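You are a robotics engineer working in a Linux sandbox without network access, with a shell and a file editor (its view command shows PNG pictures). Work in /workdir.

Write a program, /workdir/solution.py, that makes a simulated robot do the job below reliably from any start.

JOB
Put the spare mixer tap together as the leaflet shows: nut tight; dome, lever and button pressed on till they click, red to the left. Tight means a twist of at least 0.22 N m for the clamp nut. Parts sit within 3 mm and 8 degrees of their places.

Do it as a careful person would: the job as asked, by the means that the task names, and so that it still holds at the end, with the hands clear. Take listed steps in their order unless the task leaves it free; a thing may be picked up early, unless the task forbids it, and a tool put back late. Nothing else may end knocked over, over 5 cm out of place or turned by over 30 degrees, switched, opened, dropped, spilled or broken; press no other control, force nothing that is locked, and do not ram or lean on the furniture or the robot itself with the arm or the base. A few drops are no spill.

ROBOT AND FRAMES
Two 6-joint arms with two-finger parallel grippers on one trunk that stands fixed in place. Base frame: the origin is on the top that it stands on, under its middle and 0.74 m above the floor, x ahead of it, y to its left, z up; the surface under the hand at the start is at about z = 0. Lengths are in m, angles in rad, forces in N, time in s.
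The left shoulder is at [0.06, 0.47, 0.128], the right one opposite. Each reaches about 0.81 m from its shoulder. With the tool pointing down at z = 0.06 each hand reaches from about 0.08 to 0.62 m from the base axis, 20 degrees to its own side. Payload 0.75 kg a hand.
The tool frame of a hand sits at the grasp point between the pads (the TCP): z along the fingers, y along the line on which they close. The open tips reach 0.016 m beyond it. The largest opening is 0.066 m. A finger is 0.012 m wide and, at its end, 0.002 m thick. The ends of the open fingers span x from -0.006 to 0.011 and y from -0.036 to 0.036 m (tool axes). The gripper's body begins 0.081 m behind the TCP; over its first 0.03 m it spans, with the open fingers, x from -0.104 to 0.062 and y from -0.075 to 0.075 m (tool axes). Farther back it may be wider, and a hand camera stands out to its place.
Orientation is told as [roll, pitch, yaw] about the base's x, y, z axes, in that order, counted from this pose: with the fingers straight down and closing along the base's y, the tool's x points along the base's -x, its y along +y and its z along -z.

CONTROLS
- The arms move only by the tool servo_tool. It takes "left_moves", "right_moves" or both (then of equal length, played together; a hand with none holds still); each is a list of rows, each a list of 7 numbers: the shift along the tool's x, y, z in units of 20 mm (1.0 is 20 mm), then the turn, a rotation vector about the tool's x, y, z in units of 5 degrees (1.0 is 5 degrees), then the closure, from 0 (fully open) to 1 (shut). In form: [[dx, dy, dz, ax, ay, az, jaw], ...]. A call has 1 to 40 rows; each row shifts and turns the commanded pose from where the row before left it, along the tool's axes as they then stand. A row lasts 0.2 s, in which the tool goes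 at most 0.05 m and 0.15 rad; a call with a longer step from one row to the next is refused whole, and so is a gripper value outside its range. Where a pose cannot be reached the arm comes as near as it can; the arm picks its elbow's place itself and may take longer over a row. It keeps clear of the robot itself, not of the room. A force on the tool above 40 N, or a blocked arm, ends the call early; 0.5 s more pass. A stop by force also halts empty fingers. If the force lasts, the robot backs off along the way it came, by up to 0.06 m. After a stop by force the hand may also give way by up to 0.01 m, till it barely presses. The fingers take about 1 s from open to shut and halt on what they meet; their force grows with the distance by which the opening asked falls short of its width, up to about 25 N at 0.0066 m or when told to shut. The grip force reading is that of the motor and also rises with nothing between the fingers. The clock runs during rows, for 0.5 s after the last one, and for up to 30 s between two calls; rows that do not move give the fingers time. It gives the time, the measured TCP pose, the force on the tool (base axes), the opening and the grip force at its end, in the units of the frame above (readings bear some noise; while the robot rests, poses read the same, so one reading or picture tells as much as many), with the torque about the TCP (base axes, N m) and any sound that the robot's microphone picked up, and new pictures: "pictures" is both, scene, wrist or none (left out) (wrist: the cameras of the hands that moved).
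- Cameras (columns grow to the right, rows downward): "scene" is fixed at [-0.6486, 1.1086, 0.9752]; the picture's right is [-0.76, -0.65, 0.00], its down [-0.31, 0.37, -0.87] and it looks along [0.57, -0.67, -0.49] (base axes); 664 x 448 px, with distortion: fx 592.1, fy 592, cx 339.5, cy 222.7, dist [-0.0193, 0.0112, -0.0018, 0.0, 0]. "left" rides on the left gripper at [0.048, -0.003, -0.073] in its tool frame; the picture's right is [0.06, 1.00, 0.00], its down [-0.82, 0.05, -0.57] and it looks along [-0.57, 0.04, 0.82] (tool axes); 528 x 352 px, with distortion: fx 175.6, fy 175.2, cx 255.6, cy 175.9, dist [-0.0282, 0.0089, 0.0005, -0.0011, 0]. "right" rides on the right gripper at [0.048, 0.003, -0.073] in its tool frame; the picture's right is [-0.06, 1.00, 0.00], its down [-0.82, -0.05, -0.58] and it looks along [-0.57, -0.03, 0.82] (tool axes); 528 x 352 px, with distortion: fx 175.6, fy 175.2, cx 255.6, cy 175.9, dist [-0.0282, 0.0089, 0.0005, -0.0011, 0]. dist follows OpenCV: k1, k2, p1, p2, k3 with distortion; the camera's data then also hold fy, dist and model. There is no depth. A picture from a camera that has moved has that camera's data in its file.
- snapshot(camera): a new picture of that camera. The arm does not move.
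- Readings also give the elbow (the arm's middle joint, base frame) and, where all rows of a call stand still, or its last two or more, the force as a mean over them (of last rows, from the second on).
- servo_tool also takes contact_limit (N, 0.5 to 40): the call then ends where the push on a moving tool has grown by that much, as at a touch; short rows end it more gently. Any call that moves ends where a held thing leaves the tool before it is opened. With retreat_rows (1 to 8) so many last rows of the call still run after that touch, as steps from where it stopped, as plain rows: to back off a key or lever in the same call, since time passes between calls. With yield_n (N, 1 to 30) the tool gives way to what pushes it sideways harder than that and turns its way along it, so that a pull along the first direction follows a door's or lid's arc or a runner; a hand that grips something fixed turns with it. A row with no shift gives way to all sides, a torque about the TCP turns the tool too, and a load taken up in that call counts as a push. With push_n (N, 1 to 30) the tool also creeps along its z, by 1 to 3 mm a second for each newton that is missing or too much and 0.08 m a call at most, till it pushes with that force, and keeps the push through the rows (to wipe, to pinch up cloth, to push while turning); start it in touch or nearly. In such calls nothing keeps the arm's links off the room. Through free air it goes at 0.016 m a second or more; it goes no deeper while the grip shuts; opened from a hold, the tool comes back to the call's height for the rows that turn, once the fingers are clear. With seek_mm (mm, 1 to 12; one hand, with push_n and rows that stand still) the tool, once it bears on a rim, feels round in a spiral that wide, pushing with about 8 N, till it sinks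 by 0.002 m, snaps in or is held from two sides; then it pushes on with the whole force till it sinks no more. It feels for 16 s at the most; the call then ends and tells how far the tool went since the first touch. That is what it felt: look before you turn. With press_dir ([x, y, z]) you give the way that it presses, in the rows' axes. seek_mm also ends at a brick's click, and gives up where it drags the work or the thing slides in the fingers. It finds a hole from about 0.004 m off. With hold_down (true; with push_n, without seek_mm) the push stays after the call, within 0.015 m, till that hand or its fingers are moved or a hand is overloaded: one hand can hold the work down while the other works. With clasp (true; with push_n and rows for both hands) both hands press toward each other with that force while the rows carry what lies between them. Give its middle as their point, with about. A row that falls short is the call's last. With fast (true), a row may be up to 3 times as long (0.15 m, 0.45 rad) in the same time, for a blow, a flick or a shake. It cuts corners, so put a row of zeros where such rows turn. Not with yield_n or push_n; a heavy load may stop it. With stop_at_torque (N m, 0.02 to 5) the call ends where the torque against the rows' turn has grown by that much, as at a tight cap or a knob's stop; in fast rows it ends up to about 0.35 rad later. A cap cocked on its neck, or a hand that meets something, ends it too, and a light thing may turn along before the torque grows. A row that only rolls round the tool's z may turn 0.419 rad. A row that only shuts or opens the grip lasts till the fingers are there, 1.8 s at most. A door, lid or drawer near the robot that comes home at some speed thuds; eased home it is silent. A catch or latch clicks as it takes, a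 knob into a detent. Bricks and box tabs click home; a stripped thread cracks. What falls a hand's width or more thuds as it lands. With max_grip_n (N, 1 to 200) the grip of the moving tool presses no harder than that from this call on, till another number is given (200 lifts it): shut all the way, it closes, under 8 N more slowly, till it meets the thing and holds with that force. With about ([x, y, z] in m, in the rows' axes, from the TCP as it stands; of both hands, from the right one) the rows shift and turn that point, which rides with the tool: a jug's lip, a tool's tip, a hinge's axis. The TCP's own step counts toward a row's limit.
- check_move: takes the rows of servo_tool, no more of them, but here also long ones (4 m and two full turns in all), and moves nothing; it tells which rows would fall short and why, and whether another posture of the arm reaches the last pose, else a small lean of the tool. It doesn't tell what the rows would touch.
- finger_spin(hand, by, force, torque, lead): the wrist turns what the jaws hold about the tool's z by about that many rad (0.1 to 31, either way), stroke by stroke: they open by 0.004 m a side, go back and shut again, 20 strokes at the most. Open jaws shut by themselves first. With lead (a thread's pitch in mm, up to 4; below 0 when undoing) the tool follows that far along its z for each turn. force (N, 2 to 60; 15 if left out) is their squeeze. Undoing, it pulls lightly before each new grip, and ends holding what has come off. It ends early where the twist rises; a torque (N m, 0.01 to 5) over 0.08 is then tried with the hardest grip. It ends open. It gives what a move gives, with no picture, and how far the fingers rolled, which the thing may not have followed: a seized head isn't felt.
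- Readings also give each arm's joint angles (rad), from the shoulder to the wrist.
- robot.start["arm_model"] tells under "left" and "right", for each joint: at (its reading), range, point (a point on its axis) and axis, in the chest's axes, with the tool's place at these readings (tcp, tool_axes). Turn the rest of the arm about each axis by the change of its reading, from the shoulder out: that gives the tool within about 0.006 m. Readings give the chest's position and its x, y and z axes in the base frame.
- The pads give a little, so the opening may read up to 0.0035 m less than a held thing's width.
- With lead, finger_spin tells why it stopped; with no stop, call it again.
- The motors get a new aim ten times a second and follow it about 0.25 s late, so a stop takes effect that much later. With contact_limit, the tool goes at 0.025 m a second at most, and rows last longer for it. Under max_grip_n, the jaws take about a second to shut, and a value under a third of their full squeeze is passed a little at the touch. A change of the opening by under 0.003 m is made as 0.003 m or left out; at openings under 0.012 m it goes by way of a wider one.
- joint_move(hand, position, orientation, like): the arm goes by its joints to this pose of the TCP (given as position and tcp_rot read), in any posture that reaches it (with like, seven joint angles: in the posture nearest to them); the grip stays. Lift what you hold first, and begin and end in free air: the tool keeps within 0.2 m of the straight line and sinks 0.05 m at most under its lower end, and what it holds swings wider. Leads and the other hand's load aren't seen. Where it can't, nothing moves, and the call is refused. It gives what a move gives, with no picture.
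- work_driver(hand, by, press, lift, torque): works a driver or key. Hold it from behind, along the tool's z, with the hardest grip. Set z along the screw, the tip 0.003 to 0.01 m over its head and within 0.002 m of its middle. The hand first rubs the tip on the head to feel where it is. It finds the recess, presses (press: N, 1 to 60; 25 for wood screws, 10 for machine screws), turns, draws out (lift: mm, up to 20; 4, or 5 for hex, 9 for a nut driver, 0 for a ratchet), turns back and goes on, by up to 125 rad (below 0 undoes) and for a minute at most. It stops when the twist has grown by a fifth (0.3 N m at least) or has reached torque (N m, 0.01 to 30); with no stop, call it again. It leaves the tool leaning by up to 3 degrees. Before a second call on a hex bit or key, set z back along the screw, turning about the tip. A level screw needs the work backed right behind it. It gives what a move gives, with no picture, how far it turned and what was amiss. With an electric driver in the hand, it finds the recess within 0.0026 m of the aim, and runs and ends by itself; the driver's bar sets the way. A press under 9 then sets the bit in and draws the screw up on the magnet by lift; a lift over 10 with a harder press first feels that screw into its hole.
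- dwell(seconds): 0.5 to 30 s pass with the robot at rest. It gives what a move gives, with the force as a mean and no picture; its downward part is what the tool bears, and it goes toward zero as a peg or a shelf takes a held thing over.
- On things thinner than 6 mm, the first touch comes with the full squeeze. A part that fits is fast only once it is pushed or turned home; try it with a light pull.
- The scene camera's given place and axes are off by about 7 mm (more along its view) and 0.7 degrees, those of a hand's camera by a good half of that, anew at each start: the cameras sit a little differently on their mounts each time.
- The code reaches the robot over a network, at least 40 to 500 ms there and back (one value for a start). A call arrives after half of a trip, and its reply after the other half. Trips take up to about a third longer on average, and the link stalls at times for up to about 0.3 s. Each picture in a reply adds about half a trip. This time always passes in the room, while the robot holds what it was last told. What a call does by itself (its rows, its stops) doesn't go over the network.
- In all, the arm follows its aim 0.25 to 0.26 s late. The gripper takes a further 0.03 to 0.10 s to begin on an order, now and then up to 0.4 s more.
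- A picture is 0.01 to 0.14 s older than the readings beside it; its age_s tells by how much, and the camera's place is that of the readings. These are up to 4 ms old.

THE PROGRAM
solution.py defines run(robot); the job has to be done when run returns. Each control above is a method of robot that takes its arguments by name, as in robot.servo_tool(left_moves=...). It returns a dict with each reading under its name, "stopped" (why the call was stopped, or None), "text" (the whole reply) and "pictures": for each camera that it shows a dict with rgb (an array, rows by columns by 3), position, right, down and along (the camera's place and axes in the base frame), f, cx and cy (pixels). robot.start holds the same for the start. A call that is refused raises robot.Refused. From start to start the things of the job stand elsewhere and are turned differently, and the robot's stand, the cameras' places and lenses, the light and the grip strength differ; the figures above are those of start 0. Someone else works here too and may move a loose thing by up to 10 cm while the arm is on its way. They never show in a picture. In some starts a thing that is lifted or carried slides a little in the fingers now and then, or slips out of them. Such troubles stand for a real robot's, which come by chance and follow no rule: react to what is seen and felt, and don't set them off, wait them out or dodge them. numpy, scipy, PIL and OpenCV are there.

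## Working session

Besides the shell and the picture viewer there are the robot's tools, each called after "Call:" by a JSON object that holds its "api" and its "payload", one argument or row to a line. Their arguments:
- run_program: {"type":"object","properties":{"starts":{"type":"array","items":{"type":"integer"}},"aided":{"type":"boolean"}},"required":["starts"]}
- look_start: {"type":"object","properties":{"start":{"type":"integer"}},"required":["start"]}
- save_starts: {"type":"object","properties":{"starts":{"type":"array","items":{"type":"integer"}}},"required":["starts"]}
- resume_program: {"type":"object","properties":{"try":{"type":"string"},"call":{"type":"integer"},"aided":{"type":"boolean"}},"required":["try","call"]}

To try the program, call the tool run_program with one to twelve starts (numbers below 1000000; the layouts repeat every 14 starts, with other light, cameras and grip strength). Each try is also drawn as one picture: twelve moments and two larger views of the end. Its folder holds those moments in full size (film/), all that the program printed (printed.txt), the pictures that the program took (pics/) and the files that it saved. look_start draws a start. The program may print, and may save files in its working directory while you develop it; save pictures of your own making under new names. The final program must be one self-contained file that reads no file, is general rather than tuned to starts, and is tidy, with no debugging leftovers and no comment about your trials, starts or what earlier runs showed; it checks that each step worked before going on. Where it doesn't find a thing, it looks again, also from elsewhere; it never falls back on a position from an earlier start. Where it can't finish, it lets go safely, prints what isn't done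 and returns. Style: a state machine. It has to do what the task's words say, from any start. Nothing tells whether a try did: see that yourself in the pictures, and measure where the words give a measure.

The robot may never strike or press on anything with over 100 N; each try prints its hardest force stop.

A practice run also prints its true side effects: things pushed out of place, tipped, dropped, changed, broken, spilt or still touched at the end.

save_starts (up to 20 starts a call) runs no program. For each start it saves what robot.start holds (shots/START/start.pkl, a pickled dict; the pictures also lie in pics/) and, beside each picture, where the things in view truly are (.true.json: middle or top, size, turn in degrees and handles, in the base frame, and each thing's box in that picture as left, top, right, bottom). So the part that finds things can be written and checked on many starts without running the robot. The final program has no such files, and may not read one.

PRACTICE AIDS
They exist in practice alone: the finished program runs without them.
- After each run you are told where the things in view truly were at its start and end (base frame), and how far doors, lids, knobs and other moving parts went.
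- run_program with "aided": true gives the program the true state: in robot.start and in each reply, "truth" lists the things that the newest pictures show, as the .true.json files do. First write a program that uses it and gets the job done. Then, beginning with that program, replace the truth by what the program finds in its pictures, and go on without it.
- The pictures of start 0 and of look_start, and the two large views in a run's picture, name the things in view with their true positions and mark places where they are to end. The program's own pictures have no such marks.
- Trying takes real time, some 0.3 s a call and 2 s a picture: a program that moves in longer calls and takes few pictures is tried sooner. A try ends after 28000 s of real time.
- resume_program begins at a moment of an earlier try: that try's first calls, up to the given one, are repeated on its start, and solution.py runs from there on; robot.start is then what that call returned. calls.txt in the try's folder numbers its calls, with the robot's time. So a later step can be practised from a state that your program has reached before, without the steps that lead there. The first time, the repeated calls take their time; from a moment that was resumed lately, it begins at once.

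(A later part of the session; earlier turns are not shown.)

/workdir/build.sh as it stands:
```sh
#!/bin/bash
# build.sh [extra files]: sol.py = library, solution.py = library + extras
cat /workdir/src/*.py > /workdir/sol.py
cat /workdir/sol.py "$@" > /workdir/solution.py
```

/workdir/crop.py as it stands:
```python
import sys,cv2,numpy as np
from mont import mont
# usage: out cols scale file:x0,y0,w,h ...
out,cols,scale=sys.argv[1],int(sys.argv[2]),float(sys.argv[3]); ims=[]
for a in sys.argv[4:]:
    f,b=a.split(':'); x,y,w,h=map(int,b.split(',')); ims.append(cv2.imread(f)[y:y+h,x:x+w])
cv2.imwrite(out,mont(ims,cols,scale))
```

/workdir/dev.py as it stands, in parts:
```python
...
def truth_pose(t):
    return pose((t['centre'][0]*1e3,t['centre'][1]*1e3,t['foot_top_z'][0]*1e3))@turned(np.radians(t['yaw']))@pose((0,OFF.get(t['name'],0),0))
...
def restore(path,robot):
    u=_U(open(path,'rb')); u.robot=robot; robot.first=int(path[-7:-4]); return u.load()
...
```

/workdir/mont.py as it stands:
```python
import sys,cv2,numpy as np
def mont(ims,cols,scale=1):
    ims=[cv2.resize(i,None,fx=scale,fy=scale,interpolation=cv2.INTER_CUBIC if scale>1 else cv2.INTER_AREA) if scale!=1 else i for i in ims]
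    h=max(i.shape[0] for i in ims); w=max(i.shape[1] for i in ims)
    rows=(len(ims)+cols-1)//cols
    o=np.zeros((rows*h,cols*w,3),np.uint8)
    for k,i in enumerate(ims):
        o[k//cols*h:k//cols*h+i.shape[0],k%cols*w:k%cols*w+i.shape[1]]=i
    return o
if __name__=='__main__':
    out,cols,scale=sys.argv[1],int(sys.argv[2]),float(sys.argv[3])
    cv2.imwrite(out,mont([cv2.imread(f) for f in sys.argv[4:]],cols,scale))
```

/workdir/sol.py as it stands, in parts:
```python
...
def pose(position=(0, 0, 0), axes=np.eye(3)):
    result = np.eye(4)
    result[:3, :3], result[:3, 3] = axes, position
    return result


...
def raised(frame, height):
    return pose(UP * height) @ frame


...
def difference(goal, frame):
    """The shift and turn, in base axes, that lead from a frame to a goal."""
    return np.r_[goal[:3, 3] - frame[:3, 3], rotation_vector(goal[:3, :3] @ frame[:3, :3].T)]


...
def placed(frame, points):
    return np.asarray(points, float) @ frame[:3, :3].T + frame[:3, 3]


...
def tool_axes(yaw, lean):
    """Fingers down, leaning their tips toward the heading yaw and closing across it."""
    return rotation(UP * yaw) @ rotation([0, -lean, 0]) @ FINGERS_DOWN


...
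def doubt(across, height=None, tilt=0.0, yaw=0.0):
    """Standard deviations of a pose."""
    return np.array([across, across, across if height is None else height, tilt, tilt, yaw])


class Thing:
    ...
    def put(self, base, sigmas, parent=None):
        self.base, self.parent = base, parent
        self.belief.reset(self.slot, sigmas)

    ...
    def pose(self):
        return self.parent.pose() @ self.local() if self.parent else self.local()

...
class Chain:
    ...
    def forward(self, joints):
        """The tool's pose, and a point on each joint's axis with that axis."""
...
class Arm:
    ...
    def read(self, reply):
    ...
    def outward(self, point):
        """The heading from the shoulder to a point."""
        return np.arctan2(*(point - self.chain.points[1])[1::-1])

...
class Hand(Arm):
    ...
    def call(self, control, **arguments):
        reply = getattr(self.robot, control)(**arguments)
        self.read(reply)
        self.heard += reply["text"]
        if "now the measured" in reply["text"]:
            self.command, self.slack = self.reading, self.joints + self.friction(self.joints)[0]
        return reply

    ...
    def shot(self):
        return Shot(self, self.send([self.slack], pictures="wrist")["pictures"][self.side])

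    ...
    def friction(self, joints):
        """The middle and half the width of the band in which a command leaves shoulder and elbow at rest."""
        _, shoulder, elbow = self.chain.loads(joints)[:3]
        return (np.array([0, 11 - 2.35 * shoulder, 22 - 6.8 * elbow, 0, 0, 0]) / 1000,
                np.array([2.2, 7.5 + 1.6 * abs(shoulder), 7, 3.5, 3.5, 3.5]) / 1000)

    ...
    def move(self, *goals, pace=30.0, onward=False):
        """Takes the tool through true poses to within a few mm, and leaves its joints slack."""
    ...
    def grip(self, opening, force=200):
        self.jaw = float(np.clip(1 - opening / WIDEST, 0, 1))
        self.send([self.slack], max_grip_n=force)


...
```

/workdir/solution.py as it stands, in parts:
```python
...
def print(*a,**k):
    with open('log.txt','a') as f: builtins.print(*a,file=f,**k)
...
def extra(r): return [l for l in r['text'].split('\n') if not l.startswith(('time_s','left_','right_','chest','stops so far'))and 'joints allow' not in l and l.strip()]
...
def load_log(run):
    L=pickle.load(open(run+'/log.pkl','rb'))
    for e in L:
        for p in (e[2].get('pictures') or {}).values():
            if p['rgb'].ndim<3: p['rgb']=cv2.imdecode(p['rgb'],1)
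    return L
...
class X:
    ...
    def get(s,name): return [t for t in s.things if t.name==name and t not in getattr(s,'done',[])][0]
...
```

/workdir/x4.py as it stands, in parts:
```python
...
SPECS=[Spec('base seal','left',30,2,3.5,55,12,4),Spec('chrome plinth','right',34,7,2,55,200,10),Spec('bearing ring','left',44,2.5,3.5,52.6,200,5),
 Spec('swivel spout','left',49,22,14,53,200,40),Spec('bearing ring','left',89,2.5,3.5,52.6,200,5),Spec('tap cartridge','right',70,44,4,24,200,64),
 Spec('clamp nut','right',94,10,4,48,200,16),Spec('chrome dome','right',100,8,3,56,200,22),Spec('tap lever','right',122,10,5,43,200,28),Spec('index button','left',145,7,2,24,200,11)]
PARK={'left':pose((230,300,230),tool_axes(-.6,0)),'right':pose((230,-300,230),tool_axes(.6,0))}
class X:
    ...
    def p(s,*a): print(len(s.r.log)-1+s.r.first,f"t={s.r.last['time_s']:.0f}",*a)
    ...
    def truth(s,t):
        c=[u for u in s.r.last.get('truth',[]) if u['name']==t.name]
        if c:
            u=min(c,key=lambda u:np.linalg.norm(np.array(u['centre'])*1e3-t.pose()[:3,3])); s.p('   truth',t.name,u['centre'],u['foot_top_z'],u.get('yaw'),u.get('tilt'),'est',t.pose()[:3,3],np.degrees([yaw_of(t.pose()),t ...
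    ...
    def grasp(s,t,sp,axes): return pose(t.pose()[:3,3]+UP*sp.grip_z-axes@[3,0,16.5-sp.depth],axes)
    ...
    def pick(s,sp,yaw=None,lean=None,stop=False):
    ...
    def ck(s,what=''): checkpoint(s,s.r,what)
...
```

View /workdir/v/a.png

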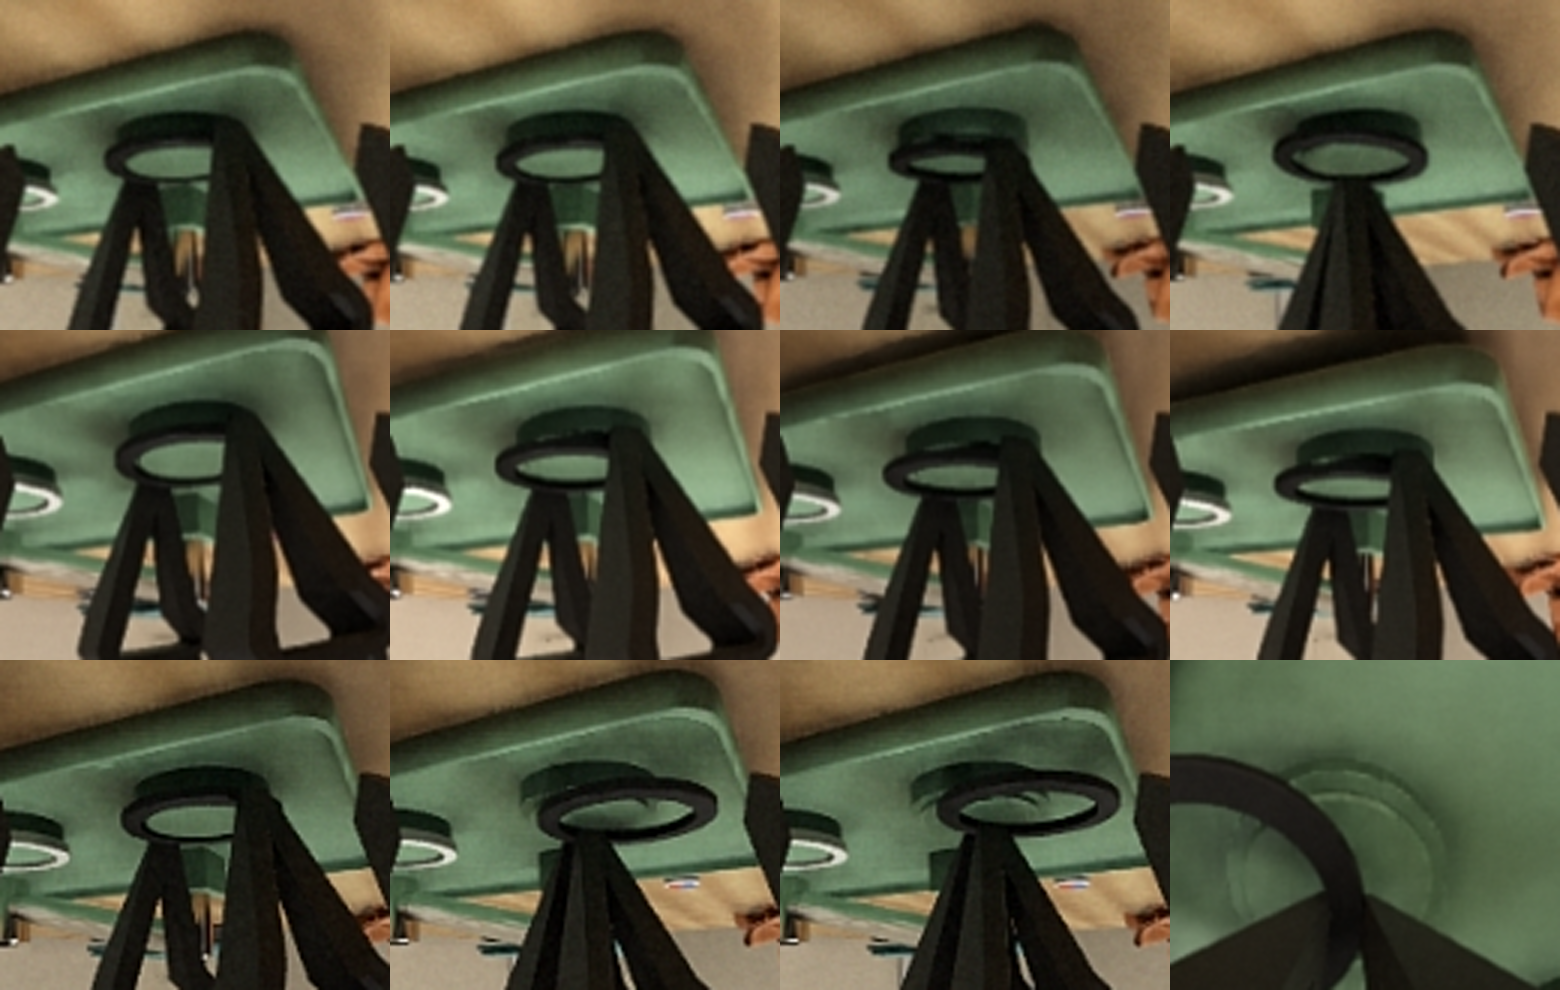

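```bash
cd /workdir && python3 - <<'EOF'
from solution import *
for r in ('022_start0','022_start3','022_start1'):
    L=load_log('runs/'+r); print(r)
    for i,(n,k,rep,_) in enumerate(L):
        if i<12: continue
        t=[u for u in rep.get('truth',[]) if u['name']=='base seal']
        if not rep['pictures']: print(i,n,[x for x in k if 'moves' in x],rep['left_grip_width'],rep['left_gripper_force'],rep['left_position'],rep['left_force'],extra(rep)); continue
        if t and 'right' in rep['pictures']: print('     ',{a:b for a,b in t[0].items() if a not in('name','box')})
EOF
```

```text
022_start0
12 servo_tool ['right_moves'] 0.0659 0.1 [0.2381, 0.1677, 0.0247] [-0.5, 2.2, -1.1] []
      {'centre': [0.241, 0.176, 0.014], 'size': [0.054, 0.054, 0.004], 'yaw': -89.0, 'tilt': 0, 'foot_top_z': [0.012, 0.016]}
14 servo_tool ['left_moves'] 0.0534 12.6 [0.2377, 0.1675, 0.0244] [1.1, -1.5, -0.3] []
      {'centre': [0.24, 0.175, 0.014], 'size': [0.054, 0.054, 0.004], 'yaw': -89.0, 'tilt': 0, 'foot_top_z': [0.012, 0.016]}
17 servo_tool ['left_moves'] 0.0534 13.6 [0.2382, 0.1688, 0.0259] [-1.3, -1.0, -1.2] []
      {'centre': [0.24, 0.177, 0.015], 'size': [0.054, 0.054, 0.004], 'yaw': -89.0, 'tilt': 0, 'foot_top_z': [0.013, 0.017]}
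19 servo_tool ['left_moves'] 0.04 12.1 [0.2376, 0.1686, 0.0303] [0.6, 1.0, 2.3] ['stopped in row 4 (left hand): the held thing left the tool; the commanded pose is now the measured one']
      {'centre': [0.241, 0.175, 0.017], 'size': [0.054, 0.054, 0.004], 'yaw': -88.0, 'tilt': 0, 'foot_top_z': [0.015, 0.019]}
21 servo_tool ['left_moves'] 0.04 12.5 [0.237, 0.1693, 0.0302] [0.1, -0.4, -3.2] []
      {'centre': [0.24, 0.176, 0.017], 'size': [0.054, 0.054, 0.004], 'yaw': -88.0, 'tilt': 0, 'foot_top_z': [0.015, 0.019]}
23 servo_tool ['left_moves'] 0.0182 0.0 [0.2376, 0.1667, 0.0377] [0.1, 0.7, -0.9] ['stopped in row 5 (left hand): the held thing left the tool; the commanded pose is now the measured one']
      {'centre': [0.241, 0.175, 0.015], 'size': [0.054, 0.054, 0.004], 'yaw': -90.0, 'tilt': 5, 'foot_top_z': [0.01, 0.02]}
25 servo_tool ['left_moves'] 0.0 19.4 [0.2371, 0.1681, 0.0374] [-0.2, 1.0, -4.4] []
      {'centre': [0.241, 0.175, 0.015], 'size': [0.054, 0.054, 0.004], 'yaw': -90.0, 'tilt': 5, 'foot_top_z': [0.009, 0.021]}
27 servo_tool ['left_moves'] 0.0 19.7 [0.2376, 0.168, 0.0411] [1.0, -3.4, -2.0] []
      {'centre': [0.241, 0.175, 0.015], 'size': [0.054, 0.054, 0.004], 'yaw': -90.0, 'tilt': 5, 'foot_top_z': [0.009, 0.021]}
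022_start3
      {'centre': [0.252, 0.191, 0.014], 'size': [0.054, 0.054, 0.004], 'yaw': -90.0, 'tilt': 0, 'foot_top_z': [0.012, 0.016]}
13 servo_tool ['left_moves'] 0.0538 33.1 [0.2544, 0.1907, 0.0259] [0.9, -1.2, -0.5] []
      {'centre': [0.253, 0.192, 0.014], 'size': [0.054, 0.054, 0.004], 'yaw': -90.0, 'tilt': 0, 'foot_top_z': [0.012, 0.016]}
16 servo_tool ['left_moves'] 0.0538 33.0 [0.2537, 0.1921, 0.0262] [1.1, 1.0, -3.0] []
      {'centre': [0.252, 0.193, 0.014], 'size': [0.054, 0.054, 0.004], 'yaw': -89.0, 'tilt': 0, 'foot_top_z': [0.012, 0.017]}
18 servo_tool ['left_moves'] 0.0461 32.9 [0.2538, 0.1916, 0.0298] [-1.6, 2.0, -9.0] []
      {'centre': [0.255, 0.189, 0.019], 'size': [0.054, 0.054, 0.004], 'yaw': -81.0, 'tilt': 0, 'foot_top_z': [0.017, 0.021]}
20 servo_tool ['left_moves'] 0.0461 32.4 [0.254, 0.191, 0.0341] [5.0, -7.0, -6.9] []
      {'centre': [0.255, 0.188, 0.023], 'size': [0.054, 0.054, 0.004], 'yaw': -81.0, 'tilt': 1, 'foot_top_z': [0.02, 0.026]}
22 servo_tool ['left_moves'] 0.0461 32.6 [0.2534, 0.1907, 0.0386] [1.7, -3.5, -5.4] []
      {'centre': [0.255, 0.188, 0.027], 'size': [0.054, 0.054, 0.004], 'yaw': -81.0, 'tilt': 2, 'foot_top_z': [0.024, 0.03]}
24 servo_tool ['left_moves'] 0.0 25.9 [0.255, 0.1912, 0.0409] [-0.4, -1.9, 1.6] ['stopped in row 3 (left hand): the held thing left the tool; the commanded pose is now the measured one']
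      {'centre': [0.256, 0.192, 0.015], 'size': [0.054, 0.054, 0.004], 'yaw': -86.0, 'tilt': 4, 'foot_top_z': [0.01, 0.02]}
26 servo_tool ['left_moves'] 0.0 25.8 [0.2532, 0.192, 0.0412] [2.0, -2.2, -2.1] []
      {'centre': [0.256, 0.192, 0.015], 'size': [0.054, 0.054, 0.004], 'yaw': -86.0, 'tilt': 4, 'foot_top_z': [0.01, 0.02]}
022_start1
      {'centre': [0.249, 0.197, 0.014], 'size': [0.054, 0.054, 0.004], 'yaw': -91.0, 'tilt': 0, 'foot_top_z': [0.012, 0.016]}
13 servo_tool ['left_moves'] 0.054 32.6 [0.2501, 0.1967, 0.0277] [-2.0, 3.5, 0.6] []
      {'centre': [0.249, 0.197, 0.014], 'size': [0.054, 0.054, 0.004], 'yaw': -91.0, 'tilt': 0, 'foot_top_z': [0.012, 0.016]}
16 servo_tool ['left_moves'] 0.0191 0.1 [0.253, 0.1971, 0.0346] [-3.4, 3.7, 0.6] ['stopped in row 3 (left hand): the force on the tool passed its limit at 102 N (the readings are from after the stop); the commanded pose is now the measured one']
      {'centre': [0.232, 0.185, 0.019], 'size': [0.054, 0.054, 0.004], 'yaw': -103.0, 'tilt': 1, 'foot_top_z': [0.017, 0.022]}
18 servo_tool ['left_moves'] 0.0061 33.6 [0.2502, 0.1976, 0.0323] [0.7, -1.2, 0.2] []
      {'centre': [0.229, 0.185, 0.017], 'size': [0.054, 0.054, 0.004], 'yaw': -101.0, 'tilt': 1, 'foot_top_z': [0.015, 0.02]}
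20 servo_tool ['left_moves'] 0.0061 33.6 [0.2498, 0.1979, 0.034] [2.4, -3.1, -0.7] []
      {'centre': [0.228, 0.185, 0.019], 'size': [0.054, 0.054, 0.004], 'yaw': -102.0, 'tilt': 1, 'foot_top_z': [0.017, 0.021]}
22 servo_tool ['left_moves'] 0.0061 32.5 [0.25, 0.1962, 0.0389] [0.0, 1.7, -4.0] []
      {'centre': [0.229, 0.183, 0.024], 'size': [0.054, 0.054, 0.004], 'yaw': -101.0, 'tilt': 1, 'foot_top_z': [0.022, 0.026]}
24 servo_tool ['left_moves'] 0.0061 33.2 [0.2497, 0.1964, 0.043] [-0.5, 0.0, -2.8] []
      {'centre': [0.228, 0.183, 0.028], 'size': [0.054, 0.054, 0.004], 'yaw': -102.0, 'tilt': 0, 'foot_top_z': [0.026, 0.03]}
26 servo_tool ['left_moves'] 0.0061 33.1 [0.2498, 0.1965, 0.0448] [2.7, -5.5, -2.1] []
      {'centre': [0.228, 0.183, 0.03], 'size': [0.054, 0.054, 0.004], 'yaw': -102.0, 'tilt': 1, 'foot_top_z': [0.027, 0.032]}
```

```bash
cd /workdir && ls runs/022_start0/ck*; cat > y.py <<'EOF'
def run2(robot):
    s=restore('/workdir/runs/022_start0/ck_013.pkl',robot); h,o=s.H['left'],s.H['right']; t=s.get('base seal')
    h.grip(0,3); h.shot(); s.p(h.opening,robot.last['left_gripper_force'])
    g=h.pose()
    for z in range(2,19,2):
        h.move(raised(g,z),pace=4,onward=z>3); s.p(z,difference(h.pose(),g)[:3],h.opening,robot.last['left_gripper_force'],robot.last['left_force']); h.shot(); s.truth(t)
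EOF
./build.sh dev.py x4.py y.py; python3 -c "import solution"
```

```text
runs/022_start0/ck_013.pkl
```

Call:
{"api": "resume_program", "payload": {
  "try": "022_start0",
  "call": 13,
  "aided": true
}}

```text
start 0: the program ran to its end; ended at 49 s after 20 calls; force stops 0; side effects: none; picture: runs/023_start0/film.png
truly, at the start (base frame, m): tap body middle [0.352, -0.004, 0.054], turned -153.0 degrees; base seal middle [0.241, 0.176, 0.014], turned -89.0 degrees; chrome plinth middle [0.249, -0.229, 0.009], turned -91.0 degrees; bearing ring middle [0.329, 0.177, 0.015], turned -89.0 degrees; swivel spout middle [0.36, 0.266, 0.033], turned -89.0 degrees; bearing ring middle [0.417, 0.179, 0.015], turned -89.0 degrees; tap cartridge middle [0.422, -0.32, 0.036], turned -91.0 degrees; clamp nut middle [0.337, -0.23, 0.012], turned -91.0 degrees; chrome dome middle [0.425, -0.232, 0.015], turned -91.0 degrees; tap lever middle [0.288, -0.318, 0.018], turned -91.0 degrees; index button middle [0.2, 0.373, 0.006], turned -87.0 degrees; green tray middle [0.328, 0.221, 0.013], turned -89.0 degrees; yellow tray middle [0.336, -0.274, 0.006], turned -91.0 degrees; tap leaflet middle [0.607, 0.014, 0.133], turned -90.0 degrees
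truly, at the end (base frame, m): tap body middle [0.352, -0.004, 0.054], turned -153.0 degrees; base seal middle [0.24, 0.175, 0.014], turned -88.0 degrees; chrome plinth middle [0.249, -0.229, 0.009], turned -91.0 degrees; bearing ring middle [0.328, 0.177, 0.015], turned -89.0 degrees; swivel spout middle [0.359, 0.266, 0.033], turned -89.0 degrees; bearing ring middle [0.416, 0.179, 0.015], turned -89.0 degrees; tap cartridge middle [0.422, -0.32, 0.036], turned -91.0 degrees; clamp nut middle [0.337, -0.23, 0.012], turned -91.0 degrees; chrome dome middle [0.425, -0.232, 0.015], turned -91.0 degrees; tap lever middle [0.288, -0.318, 0.018], turned -91.0 degrees; index button middle [0.2, 0.373, 0.006], turned -87.0 degrees; green tray middle [0.328, 0.221, 0.013], turned -89.0 degrees; yellow tray middle [0.336, -0.274, 0.006], turned -91.0 degrees; tap leaflet middle [0.607, 0.014, 0.133], turned -90.0 degrees
```

```bash
cd /workdir; d=$(ls -d runs/023*); cut -c1-120 $d/log.txt; python3 crop.py v/a.png 4 3 $(ls $d/pics/*left.png | tail -10 | head -8| sed 's/$/:185,95,140,110/')
```

```text
15 t=28 53.8 2.9
16 t=29 2 [-0.32  1.3   0.23] 53.8 3.2 [0.3, -1.1, -2.9]
17 t=30    truth base seal [0.24, 0.177, 0.014] [0.012, 0.016] -89.0 0 est [241.04 175.71  11.89] [-89.     0.03]
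18 t=32 4 [ 0.2  -0.09  3.91] 53.8 4.6 [3.4, -6.3, -0.6]
19 t=33    truth base seal [0.24, 0.175, 0.015] [0.013, 0.017] -89.0 0 est [241.04 175.71  11.89] [-89.     0.03]
20 t=35 6 [-0.53 -0.33  6.28] 53.400000000000006 2.2 [-0.7, -0.8, -3.5]
21 t=36    truth base seal [0.24, 0.175, 0.015] [0.013, 0.018] -89.0 1 est [241.04 175.71  11.89] [-89.     0.03]
22 t=37 8 [0.09 1.01 6.59] 53.8 4.1 [2.8, -4.0, -3.9]
23 t=38    truth base seal [0.24, 0.176, 0.015] [0.012, 0.018] -89.0 1 est [241.04 175.71  11.89] [-89.     0.03]
   >> 11 servo_tool ['stopped in row 4 (left hand): the held thing left the tool; the commanded pose is now the measured
24 t=40 10 [ 0.3  -0.8  11.15] 39.4 0.1 [1.1, -0.2, 0.8]
25 t=40    truth base seal [0.24, 0.175, 0.014] [0.012, 0.016] -88.0 0 est [241.04 175.71  11.89] [-89.     0.03]
26 t=42 12 [ 0.45  0.38 11.27] 0.0 19.7 [-0.1, 0.5, -1.6]
27 t=43    truth base seal [0.24, 0.175, 0.014] [0.012, 0.016] -88.0 0 est [241.04 175.71  11.89] [-89.     0.03]
28 t=44 14 [-1.29  1.56 11.22] 0.0 19.3 [1.7, -2.3, -1.9]
29 t=45    truth base seal [0.24, 0.175, 0.014] [0.012, 0.016] -88.0 0 est [241.04 175.71  11.89] [-89.     0.03]
30 t=46 16 [ 0.15  0.89 16.03] 0.0 19.3 [-1.8, 2.6, -5.1]
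31 t=47    truth base seal [0.24, 0.175, 0.014] [0.012, 0.016] -88.0 0 est [241.04 175.71  11.89] [-89.     0.03]
32 t=48 18 [-0.65 -0.23 17.45] 0.0 19.7 [-1.7, 1.7, -4.1]
33 t=49    truth base seal [0.24, 0.175, 0.014] [0.012, 0.016] -88.0 0 est [241.04 175.71  11.89] [-89.     0.03]
```

View /workdir/v/a.png

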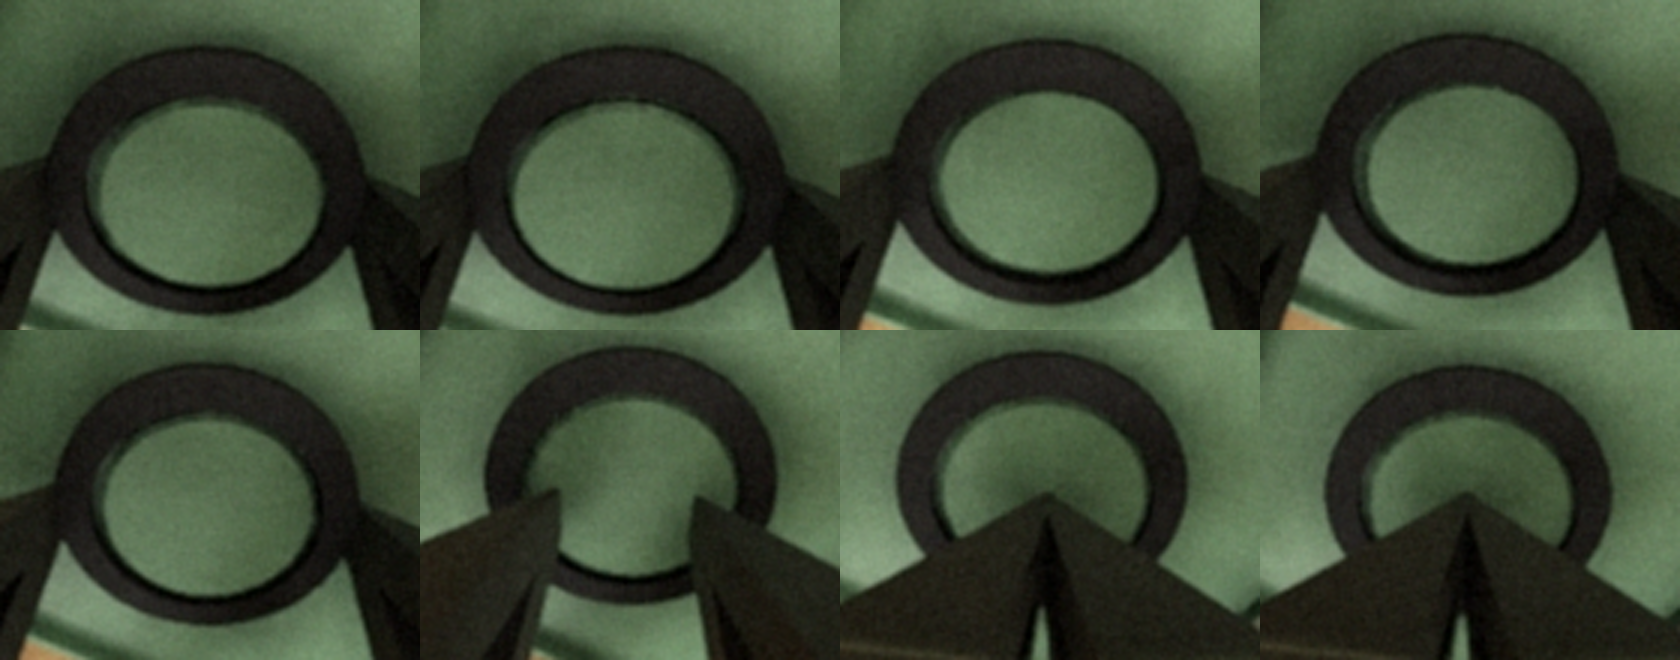

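```bash
cd /workdir && cat > y.py <<'EOF'
def run2(robot):
    s=restore('/workdir/runs/022_start0/ck_013.pkl',robot); h,o=s.H['left'],s.H['right']; t=s.get('base seal'); sp=SPECS[0]
    yaw=h.outward(t.pose()[:3,3])
    def test(depth,dy):
        sp.depth=depth; g=s.grasp(t,sp,tool_axes(yaw+np.radians(dy),.087)); h.move(raised(g,8),pace=8); h.move(g,pace=4,onward=True); out=[]
        for f in (3,6,12):
            h.grip(0,f); out.append(round(h.opening,1))
        s.p('tip z %.1f'%placed(h.pose(),[3,0,16.5])[2],'yaw %.0f'%(np.degrees(yaw)+dy),out); o.shot(); s.truth(t); h.grip(66)
    for dy in (0,-12,-24,-32,12): test(7,dy)
    for d in (4,2,1,0): test(d,0)
EOF
./build.sh dev.py x4.py y.py; python3 -c "import solution"
```

```text
(no output)
```

Call:
{"api": "resume_program", "payload": {
  "try": "022_start0",
  "call": 13,
  "aided": true
}}

```text
start 0: the program ran to its end; ended at 111 s after 63 calls; force stops 0; side effects: none; picture: runs/024_start0/film.png
truly, at the start (base frame, m): tap body middle [0.352, -0.004, 0.054], turned -153.0 degrees; base seal middle [0.241, 0.176, 0.014], turned -89.0 degrees; chrome plinth middle [0.249, -0.229, 0.009], turned -91.0 degrees; bearing ring middle [0.329, 0.177, 0.015], turned -89.0 degrees; swivel spout middle [0.36, 0.266, 0.033], turned -89.0 degrees; bearing ring middle [0.417, 0.179, 0.015], turned -89.0 degrees; tap cartridge middle [0.422, -0.32, 0.036], turned -91.0 degrees; clamp nut middle [0.337, -0.23, 0.012], turned -91.0 degrees; chrome dome middle [0.425, -0.232, 0.015], turned -91.0 degrees; tap lever middle [0.288, -0.318, 0.018], turned -91.0 degrees; index button middle [0.2, 0.373, 0.006], turned -87.0 degrees; green tray middle [0.328, 0.221, 0.013], turned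 -89.0 degrees; yellow tray middle [0.336, -0.274, 0.006], turned -91.0 degrees; tap leaflet middle [0.607, 0.014, 0.133], turned -90.0 degrees
truly, at the end (base frame, m): tap body middle [0.352, -0.004, 0.054], turned -153.0 degrees; base seal middle [0.241, 0.175, 0.014], turned -89.0 degrees; chrome plinth middle [0.249, -0.229, 0.009], turned -91.0 degrees; bearing ring middle [0.329, 0.177, 0.015], turned -89.0 degrees; swivel spout middle [0.36, 0.266, 0.033], turned -89.0 degrees; bearing ring middle [0.417, 0.179, 0.015], turned -89.0 degrees; tap cartridge middle [0.422, -0.32, 0.036], turned -91.0 degrees; clamp nut middle [0.337, -0.23, 0.012], turned -91.0 degrees; chrome dome middle [0.425, -0.232, 0.015], turned -91.0 degrees; tap lever middle [0.288, -0.318, 0.018], turned -91.0 degrees; index button middle [0.2, 0.373, 0.006], turned -87.0 degrees; green tray middle [0.328, 0.221, 0.013], turned -89.0 degrees; yellow tray middle [0.336, -0.274, 0.006], turned -91.0 degrees; tap leaflet middle [0.607, 0.014, 0.133], turned -90.0 degrees
```

```bash
cd /workdir; d=$(ls -d runs/024*); cut -c1-100 $d/log.txt; python3 crop.py v/a.png 5 3 $(ls $d/pics/*right.png | tail -9 | sed 's/$/:205,115,110,80/')
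```

```text
18 t=32 tip z 8.7 yaw -58 [53.8, 53.8, 53.4]
19 t=33    truth base seal [0.241, 0.176, 0.014] [0.012, 0.016] -89.0 0 est [241.04 175.71  11.89] [
25 t=41 tip z 9.2 yaw -70 [55.7, 55.4, 55.0]
26 t=42    truth base seal [0.241, 0.175, 0.014] [0.012, 0.016] -88.0 0 est [241.04 175.71  11.89] [
32 t=51 tip z 8.4 yaw -82 [54.4, 54.4, 53.8]
33 t=52    truth base seal [0.242, 0.177, 0.014] [0.012, 0.016] -85.0 0 est [241.04 175.71  11.89] [
39 t=60 tip z 10.0 yaw -90 [54.7, 54.7, 54.1]
40 t=61    truth base seal [0.241, 0.177, 0.014] [0.012, 0.016] -86.0 0 est [241.04 175.71  11.89] [
46 t=70 tip z 8.5 yaw -46 [55.4, 55.4, 55.0]
47 t=71    truth base seal [0.241, 0.176, 0.014] [0.012, 0.017] -86.0 0 est [241.04 175.71  11.89] [
53 t=79 tip z 12.1 yaw -58 [54.4, 54.4, 53.8]
54 t=80    truth base seal [0.241, 0.176, 0.014] [0.012, 0.016] -86.0 0 est [241.04 175.71  11.89] [
60 t=88 tip z 13.4 yaw -58 [54.4, 54.1, 53.8]
61 t=89    truth base seal [0.241, 0.176, 0.014] [0.012, 0.016] -86.0 0 est [241.04 175.71  11.89] [
67 t=98 tip z 14.3 yaw -58 [53.8, 53.8, 53.4]
68 t=98    truth base seal [0.241, 0.175, 0.014] [0.012, 0.016] -89.0 0 est [241.04 175.71  11.89] [
74 t=109 tip z 16.8 yaw -58 [0.0, 0.0, 0.0]
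75 t=110    truth base seal [0.241, 0.175, 0.014] [0.012, 0.016] -89.0 0 est [241.04 175.71  11.89] 
```

View /workdir/v/a.png

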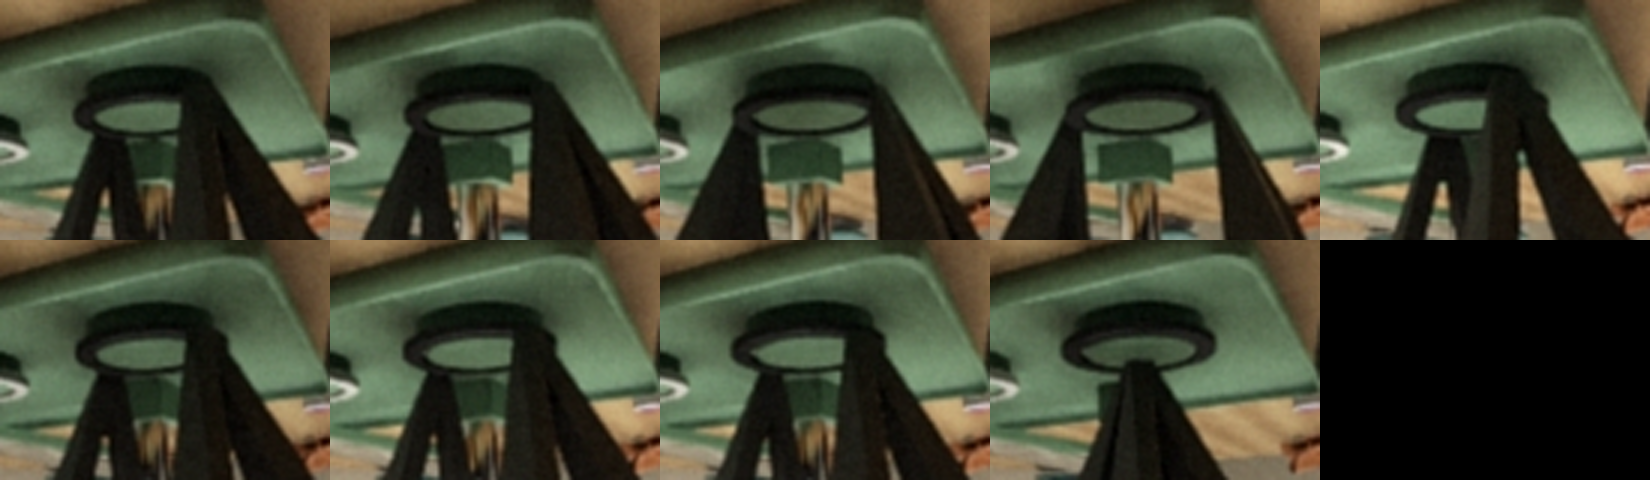

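```bash
cd /workdir && python3 - <<'EOF'
from solution import *
for r in ('023_start0','022_start3'):
    L=load_log('runs/'+r); print(r)
    for i,(n,k,rep,_) in enumerate(L):
        t=[u for u in rep.get('truth',[]) if u['name'] in('green tray',)]
        if t and rep['pictures'] and (i>10 or r[:3]=='023'): print(i,[(u['centre'],u['yaw'],u['tilt'],u['foot_top_z']) for u in t])
EOF
cat > y.py <<'EOF'
def run2(robot):
    s=restore('/workdir/runs/022_start0/ck_013.pkl',robot); h,o=s.H['left'],s.H['right']; t=s.get('base seal'); sp=SPECS[0]
    o.move(raised(o.pose(),100),PARK['right']); h.move(raised(h.pose(),60))
    def lift(h,t,f):
        h.grip(0,f); s.p(h.opening,robot.last['left_gripper_force']); g=h.pose()
        for z in (2,4,6,9,14):
            h.move(raised(g,z),pace=4,onward=z>3); s.p(z,difference(h.pose(),g)[:3],h.opening,robot.last['left_gripper_force'],robot.last['left_force']); h.shot(); s.truth(t)
        h.move(g,pace=4); h.grip(66); h.move(raised(g,60))
    sp=SPECS[2]; sp.depth=5
    h,t=s.pick(sp,stop=True); lift(h,t,3); s.done.append(t)
    h,t=s.pick(sp,stop=True); lift(h,t,12)
    sp=SPECS[0]; sp.depth=6; h,t=s.pick(sp,stop=True,lean=0.); s.ck(); lift(h,t,7)
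EOF
./build.sh dev.py x4.py y.py; python3 -c "import solution"
```

```text
023_start0
0 [([0.328, 0.221, 0.013], -89.0, 0, [0.0, 0.026])]
2 [([0.328, 0.221, 0.013], -89.0, 0, [0.0, 0.026])]
4 [([0.328, 0.221, 0.013], -89.0, 0, [0.0, 0.026])]
6 [([0.328, 0.221, 0.013], -89.0, 0, [0.0, 0.026])]
8 [([0.328, 0.221, 0.013], -89.0, 0, [0.0, 0.026])]
10 [([0.328, 0.221, 0.013], -89.0, 0, [0.0, 0.026])]
12 [([0.328, 0.221, 0.013], -89.0, 0, [0.0, 0.026])]
14 [([0.328, 0.221, 0.013], -89.0, 0, [0.0, 0.026])]
16 [([0.328, 0.221, 0.013], -89.0, 0, [0.0, 0.026])]
18 [([0.328, 0.221, 0.013], -89.0, 0, [0.0, 0.026])]
20 [([0.328, 0.221, 0.013], -89.0, 0, [0.0, 0.026])]
022_start3
12 [([0.34, 0.235, 0.013], -90.0, 0, [0.0, 0.026])]
14 [([0.34, 0.235, 0.013], -90.0, 0, [0.0, 0.026])]
15 [([0.34, 0.235, 0.013], -90.0, 0, [0.0, 0.026])]
17 [([0.34, 0.236, 0.013], -90.0, 0, [0.0, 0.026])]
19 [([0.341, 0.236, 0.014], -90.0, 0, [0.0, 0.028])]
21 [([0.341, 0.236, 0.017], -90.0, 1, [0.0, 0.033])]
23 [([0.34, 0.235, 0.019], -90.0, 3, [0.0, 0.039])]
25 [([0.343, 0.238, 0.013], -90.0, 0, [0.0, 0.026])]
27 [([0.343, 0.238, 0.013], -90.0, 0, [0.0, 0.026])]
28 [([0.343, 0.238, 0.013], -90.0, 0, [0.0, 0.026])]
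```

Call:
{"api": "resume_program", "payload": {
  "try": "022_start0",
  "call": 13,
  "aided": true
}}

```text
start 0: the program ran to its end; ended at 129 s after 72 calls; force stops 0; side effects: none; picture: runs/025_start0/film.png
truly, at the start (base frame, m): tap body middle [0.352, -0.004, 0.054], turned -153.0 degrees; base seal middle [0.241, 0.176, 0.014], turned -89.0 degrees; chrome plinth middle [0.249, -0.229, 0.009], turned -91.0 degrees; bearing ring middle [0.329, 0.177, 0.015], turned -89.0 degrees; swivel spout middle [0.36, 0.266, 0.033], turned -89.0 degrees; bearing ring middle [0.417, 0.179, 0.015], turned -89.0 degrees; tap cartridge middle [0.422, -0.32, 0.036], turned -91.0 degrees; clamp nut middle [0.337, -0.23, 0.012], turned -91.0 degrees; chrome dome middle [0.425, -0.232, 0.015], turned -91.0 degrees; tap lever middle [0.288, -0.318, 0.018], turned -91.0 degrees; index button middle [0.2, 0.373, 0.006], turned -87.0 degrees; green tray middle [0.328, 0.221, 0.013], turned -89.0 degrees; yellow tray middle [0.336, -0.274, 0.006], turned -91.0 degrees; tap leaflet middle [0.607, 0.014, 0.133], turned -90.0 degrees
truly, at the end (base frame, m): tap body middle [0.352, -0.004, 0.054], turned -153.0 degrees; base seal middle [0.239, 0.175, 0.013], turned -86.0 degrees; chrome plinth middle [0.249, -0.229, 0.009], turned -91.0 degrees; bearing ring middle [0.306, 0.162, 0.015], turned -89.0 degrees; swivel spout middle [0.337, 0.251, 0.033], turned -89.0 degrees; bearing ring middle [0.394, 0.162, 0.015], turned -89.0 degrees; tap cartridge middle [0.422, -0.32, 0.036], turned -91.0 degrees; clamp nut middle [0.337, -0.23, 0.012], turned -91.0 degrees; chrome dome middle [0.425, -0.232, 0.015], turned -91.0 degrees; tap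 lever middle [0.288, -0.318, 0.018], turned -91.0 degrees; green tray middle [0.305, 0.206, 0.013], turned -89.0 degrees; yellow tray middle [0.336, -0.274, 0.006], turned -91.0 degrees; yellow tea towel middle [0.288, -0.587, 0.028], its own corners [[0.285, -0.63, 0.001], [0.256, -0.708, 0.001], [0.338, -0.592, 0.001], [0.334, -0.453, 0.001]], 19% lying open; tap leaflet middle [0.607, 0.014, 0.133], turned -90.0 degrees
```

```bash
cd /workdir; d=$(ls -d runs/025*); grep -v -e look -e err $d/log.txt | cut -c1-100
```

```text
15 t=32 pick bearing ring [-47.46   5.  ]
25 t=47 52.5 4.4
26 t=48 2 [-0.81  0.91  0.33] 52.5 3.8 [1.5, -2.3, -1.7]
27 t=49    truth bearing ring [0.328, 0.178, 0.015] [0.012, 0.017] -89.0 0 est [328.87 177.31  11.95
28 t=50 4 [-0.3   0.42  3.19] 52.5 4.2 [0.8, 0.3, -2.3]
29 t=51    truth bearing ring [0.328, 0.177, 0.018] [0.015, 0.02] -89.0 0 est [328.87 177.31  11.95]
30 t=53 6 [-0.4   0.53  5.11] 52.5 3.8 [-3.5, 3.7, -4.9]
31 t=53    truth bearing ring [0.328, 0.177, 0.02] [0.017, 0.022] -89.0 0 est [328.87 177.31  11.95]
32 t=55 9 [ 0.32 -0.46 10.26] 52.5 4.0 [0.8, -1.1, -2.0]
33 t=56    truth bearing ring [0.329, 0.176, 0.025] [0.022, 0.027] -89.0 0 est [328.87 177.31  11.95
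34 t=57 14 [-0.02 -0.99 13.65] 52.5 3.9 [2.1, -2.4, -0.6]
35 t=58    truth bearing ring [0.328, 0.176, 0.028] [0.026, 0.031] -89.0 1 est [328.87 177.31  11.95
38 t=63 pick bearing ring [-39.22   5.  ]
48 t=78 52.2 12.0
49 t=79 2 [-0.09 -0.49  0.52] 52.2 11.5 [3.6, -1.6, -0.5]
50 t=80    truth bearing ring [0.416, 0.178, 0.015] [0.013, 0.018] -89.0 0 est [416.41 178.78  11.97
51 t=81 4 [-0.51  0.61  2.63] 52.2 11.5 [5.0, -3.5, -1.4]
52 t=82    truth bearing ring [0.415, 0.179, 0.017] [0.015, 0.02] -89.0 0 est [416.41 178.78  11.97]
53 t=84 6 [-0.1   0.03  5.11] 52.2 11.3 [2.5, -2.1, -1.5]
54 t=84    truth bearing ring [0.416, 0.178, 0.02] [0.017, 0.023] -89.0 0 est [416.41 178.78  11.97]
55 t=86 9 [-0.18  0.15  9.87] 52.2 11.9 [-2.3, 0.6, -3.0]
56 t=87    truth bearing ring [0.416, 0.178, 0.025] [0.022, 0.027] -89.0 0 est [416.41 178.78  11.97
57 t=88 14 [ 0.01 -0.25 13.1 ] 52.2 11.6 [-6.5, 4.1, -4.9]
58 t=89    truth bearing ring [0.416, 0.177, 0.028] [0.025, 0.031] -89.0 0 est [416.41 178.78  11.97
61 t=94 pick base seal [-58.32   0.  ]
CHECKPOINT 71 
72 t=110 53.8 6.1
73 t=112 2 [-0.29  0.51  0.22] 53.8 6.3 [0.3, -0.7, -3.4]
74 t=112    truth base seal [0.241, 0.176, 0.014] [0.012, 0.016] -89.0 0 est [241.2  175.74  11.8 ] 
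75 t=114 4 [0.28 0.09 3.99] 52.5 9.7 [-1.2, -0.9, -3.8]
76 t=115    truth base seal [0.242, 0.176, 0.015] [0.012, 0.019] -89.0 3 est [241.2  175.74  11.8 ] 
77 t=117 6 [ 0.6  -0.9   6.34] 53.400000000000006 8.3 [4.4, -8.4, -0.2]
78 t=118    truth base seal [0.241, 0.175, 0.016] [0.012, 0.02] -88.0 3 est [241.2  175.74  11.8 ] [
   >> 66 servo_tool ['stopped in row 3 (left hand): the held thing left the tool; the commanded pose
79 t=120 9 [-0.3   1.32  9.85] 35.5 0.0 [0.1, 0.0, -0.5]
80 t=120    truth base seal [0.252, 0.189, 0.014] [0.001, 0.026] -77.0 16 est [241.2  175.74  11.8 ]
81 t=122 14 [-1.15  2.4  10.69] 5.1000000000000005 17.7 [0.0, -1.0, -1.2]
82 t=123    truth base seal [0.26, 0.192, 0.019] [0.015, 0.022] -86.0 3 est [241.2  175.74  11.8 ] [
```

```bash
cd /workdir && cat > y.py <<'EOF'
def run2(robot):
    s=restore('/workdir/runs/025_start0/ck_071.pkl',robot); h,o=s.H['left'],s.H['right']; t=s.get('base seal'); sp=SPECS[0]
    g=h.pose()
    def st(w): s.p(w,difference(h.pose(),g)[:3],h.opening,robot.last['left_gripper_force'],robot.last['left_force']); h.shot(); s.truth(t)
    h.grip(0,1); st('grip')
    for z in (3,6,9,14):
        h.move(raised(g,z),pace=4,onward=z>3); st(z)
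        if h.opening<45: return
    s.ck()
    for f in (1.5,2,3,5,8): h.grip(0,f); h.call('dwell',seconds=1); st(f)
EOF
./build.sh dev.py x4.py y.py; python3 -c "import solution"
```

```text
(no output)
```

Call:
{"api": "resume_program", "payload": {
  "try": "025_start0",
  "call": 71,
  "aided": true
}}

```text
start 0: the program ran to its end; ended at 120 s after 8 calls; force stops 0; side effects: none; picture: runs/026_start0/film.png
truly, at the start (base frame, m): tap body middle [0.352, -0.004, 0.054], turned -153.0 degrees; base seal middle [0.241, 0.176, 0.014], turned -89.0 degrees; chrome plinth middle [0.249, -0.229, 0.009], turned -91.0 degrees; bearing ring middle [0.329, 0.177, 0.015], turned -89.0 degrees; swivel spout middle [0.36, 0.266, 0.033], turned -89.0 degrees; bearing ring middle [0.417, 0.179, 0.015], turned -89.0 degrees; tap cartridge middle [0.422, -0.32, 0.036], turned -91.0 degrees; clamp nut middle [0.337, -0.23, 0.012], turned -91.0 degrees; chrome dome middle [0.425, -0.232, 0.015], turned -91.0 degrees; tap lever middle [0.288, -0.318, 0.018], turned -91.0 degrees; index button middle [0.2, 0.373, 0.006], turned -87.0 degrees; green tray middle [0.328, 0.221, 0.013], turned -89.0 degrees; yellow tray middle [0.336, -0.274, 0.006], turned -91.0 degrees; tap leaflet middle [0.607, 0.014, 0.133], turned -90.0 degrees
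truly, at the end (base frame, m): tap body middle [0.352, -0.004, 0.054], turned -153.0 degrees; base seal middle [0.242, 0.177, 0.014], turned -88.0 degrees; chrome plinth middle [0.249, -0.229, 0.009], turned -91.0 degrees; bearing ring middle [0.328, 0.178, 0.015], turned -89.0 degrees; swivel spout middle [0.36, 0.266, 0.033], turned -89.0 degrees; bearing ring middle [0.417, 0.178, 0.015], turned -90.0 degrees; tap cartridge middle [0.422, -0.32, 0.036], turned -91.0 degrees; clamp nut middle [0.337, -0.23, 0.012], turned -91.0 degrees; chrome dome middle [0.425, -0.232, 0.015], turned -91.0 degrees; tap lever middle [0.288, -0.318, 0.018], turned -91.0 degrees; green tray middle [0.328, 0.222, 0.013], turned -89.0 degrees; yellow tray middle [0.336, -0.274, 0.006], turned -91.0 degrees; yellow tea towel middle [0.288, -0.587, 0.028], its own corners [[0.285, -0.63, 0.001], [0.256, -0.708, 0.001], [0.338, -0.592, 0.001], [0.334, -0.453, 0.001]], 19% lying open; tap leaflet middle [0.607, 0.014, 0.133], turned -90.0 degrees
```

```bash
cd /workdir; d=$(ls -d runs/026*); grep -v -e look -e err $d/log.txt | cut -c1-100
```

```text
72 t=111 grip [ 0.7  -0.2   0.09] 53.8 3.6 [2.4, -3.7, -0.1]
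73 t=112    truth base seal [0.241, 0.176, 0.014] [0.012, 0.016] -89.0 0 est [241.2  175.74  11.8 ] 
74 t=113 3 [-0.19  0.71  0.93] 53.8 3.3 [0.1, 2.0, -4.5]
75 t=114    truth base seal [0.241, 0.177, 0.015] [0.013, 0.017] -89.0 0 est [241.2  175.74  11.8 ] 
76 t=116 6 [-0.03  0.39  5.96] 53.400000000000006 2.7 [-0.2, 0.4, -3.6]
77 t=117    truth base seal [0.241, 0.176, 0.015] [0.012, 0.018] -89.0 1 est [241.2  175.74  11.8 ] 
   >> 7 servo_tool ['stopped in row 3 (left hand): the held thing left the tool; the commanded pose 
78 t=119 9 [-0.51  0.21  8.24] 40.599999999999994 0.3 [0.4, -1.1, -0.5]
79 t=120    truth base seal [0.242, 0.177, 0.014] [0.012, 0.016] -88.0 0 est [241.2  175.74  11.8 ] 
```

```bash
cd /workdir && cat > y.py <<'EOF'
def run2(robot):
    s=restore('/workdir/runs/025_start0/ck_071.pkl',robot); robot.first=82; h,o=s.H['left'],s.H['right']; t=s.get('base seal'); sp=SPECS[0]
    h.read(robot.start); h.slack=h.joints+h.friction(h.joints)[0]; h.command=h.chain.forward(h.slack)[0]; h.jaw=1.
    g=h.pose()
    def st(w): s.p(w,difference(h.pose(),g)[:3],h.opening,robot.last['left_gripper_force'],robot.last['left_force']); h.shot(); s.truth(t)
    h.move(raised(g,30)); q=pose([-20,50,0])@g; h.move(raised(q,30),raised(q,-10),pace=8); h.grip(14); h.move(raised(q,40)); h.grip(66); h.shot()
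    u=[u for u in robot.last['truth'] if u['name']=='base seal'][0]; s.p(u); t.put(truth_pose(u),doubt(1,.1))
    sp.depth=.7; h,t=s.pick(sp,stop=True,lean=0.); s.ck(); g=h.pose()
    for f in (1,5,10): h.grip(0,f); st(f)
    h.grip(0,3)
    for z in (3,6,9,14):
        h.move(raised(g,z),pace=4,onward=z>3); st(z)
        if h.opening<10: return
    for f in (5,8,12): h.grip(0,f); h.call('dwell',seconds=1); st(f)
EOF
./build.sh dev.py x4.py y.py; python3 -c "import solution"
```

```text
(no output)
```

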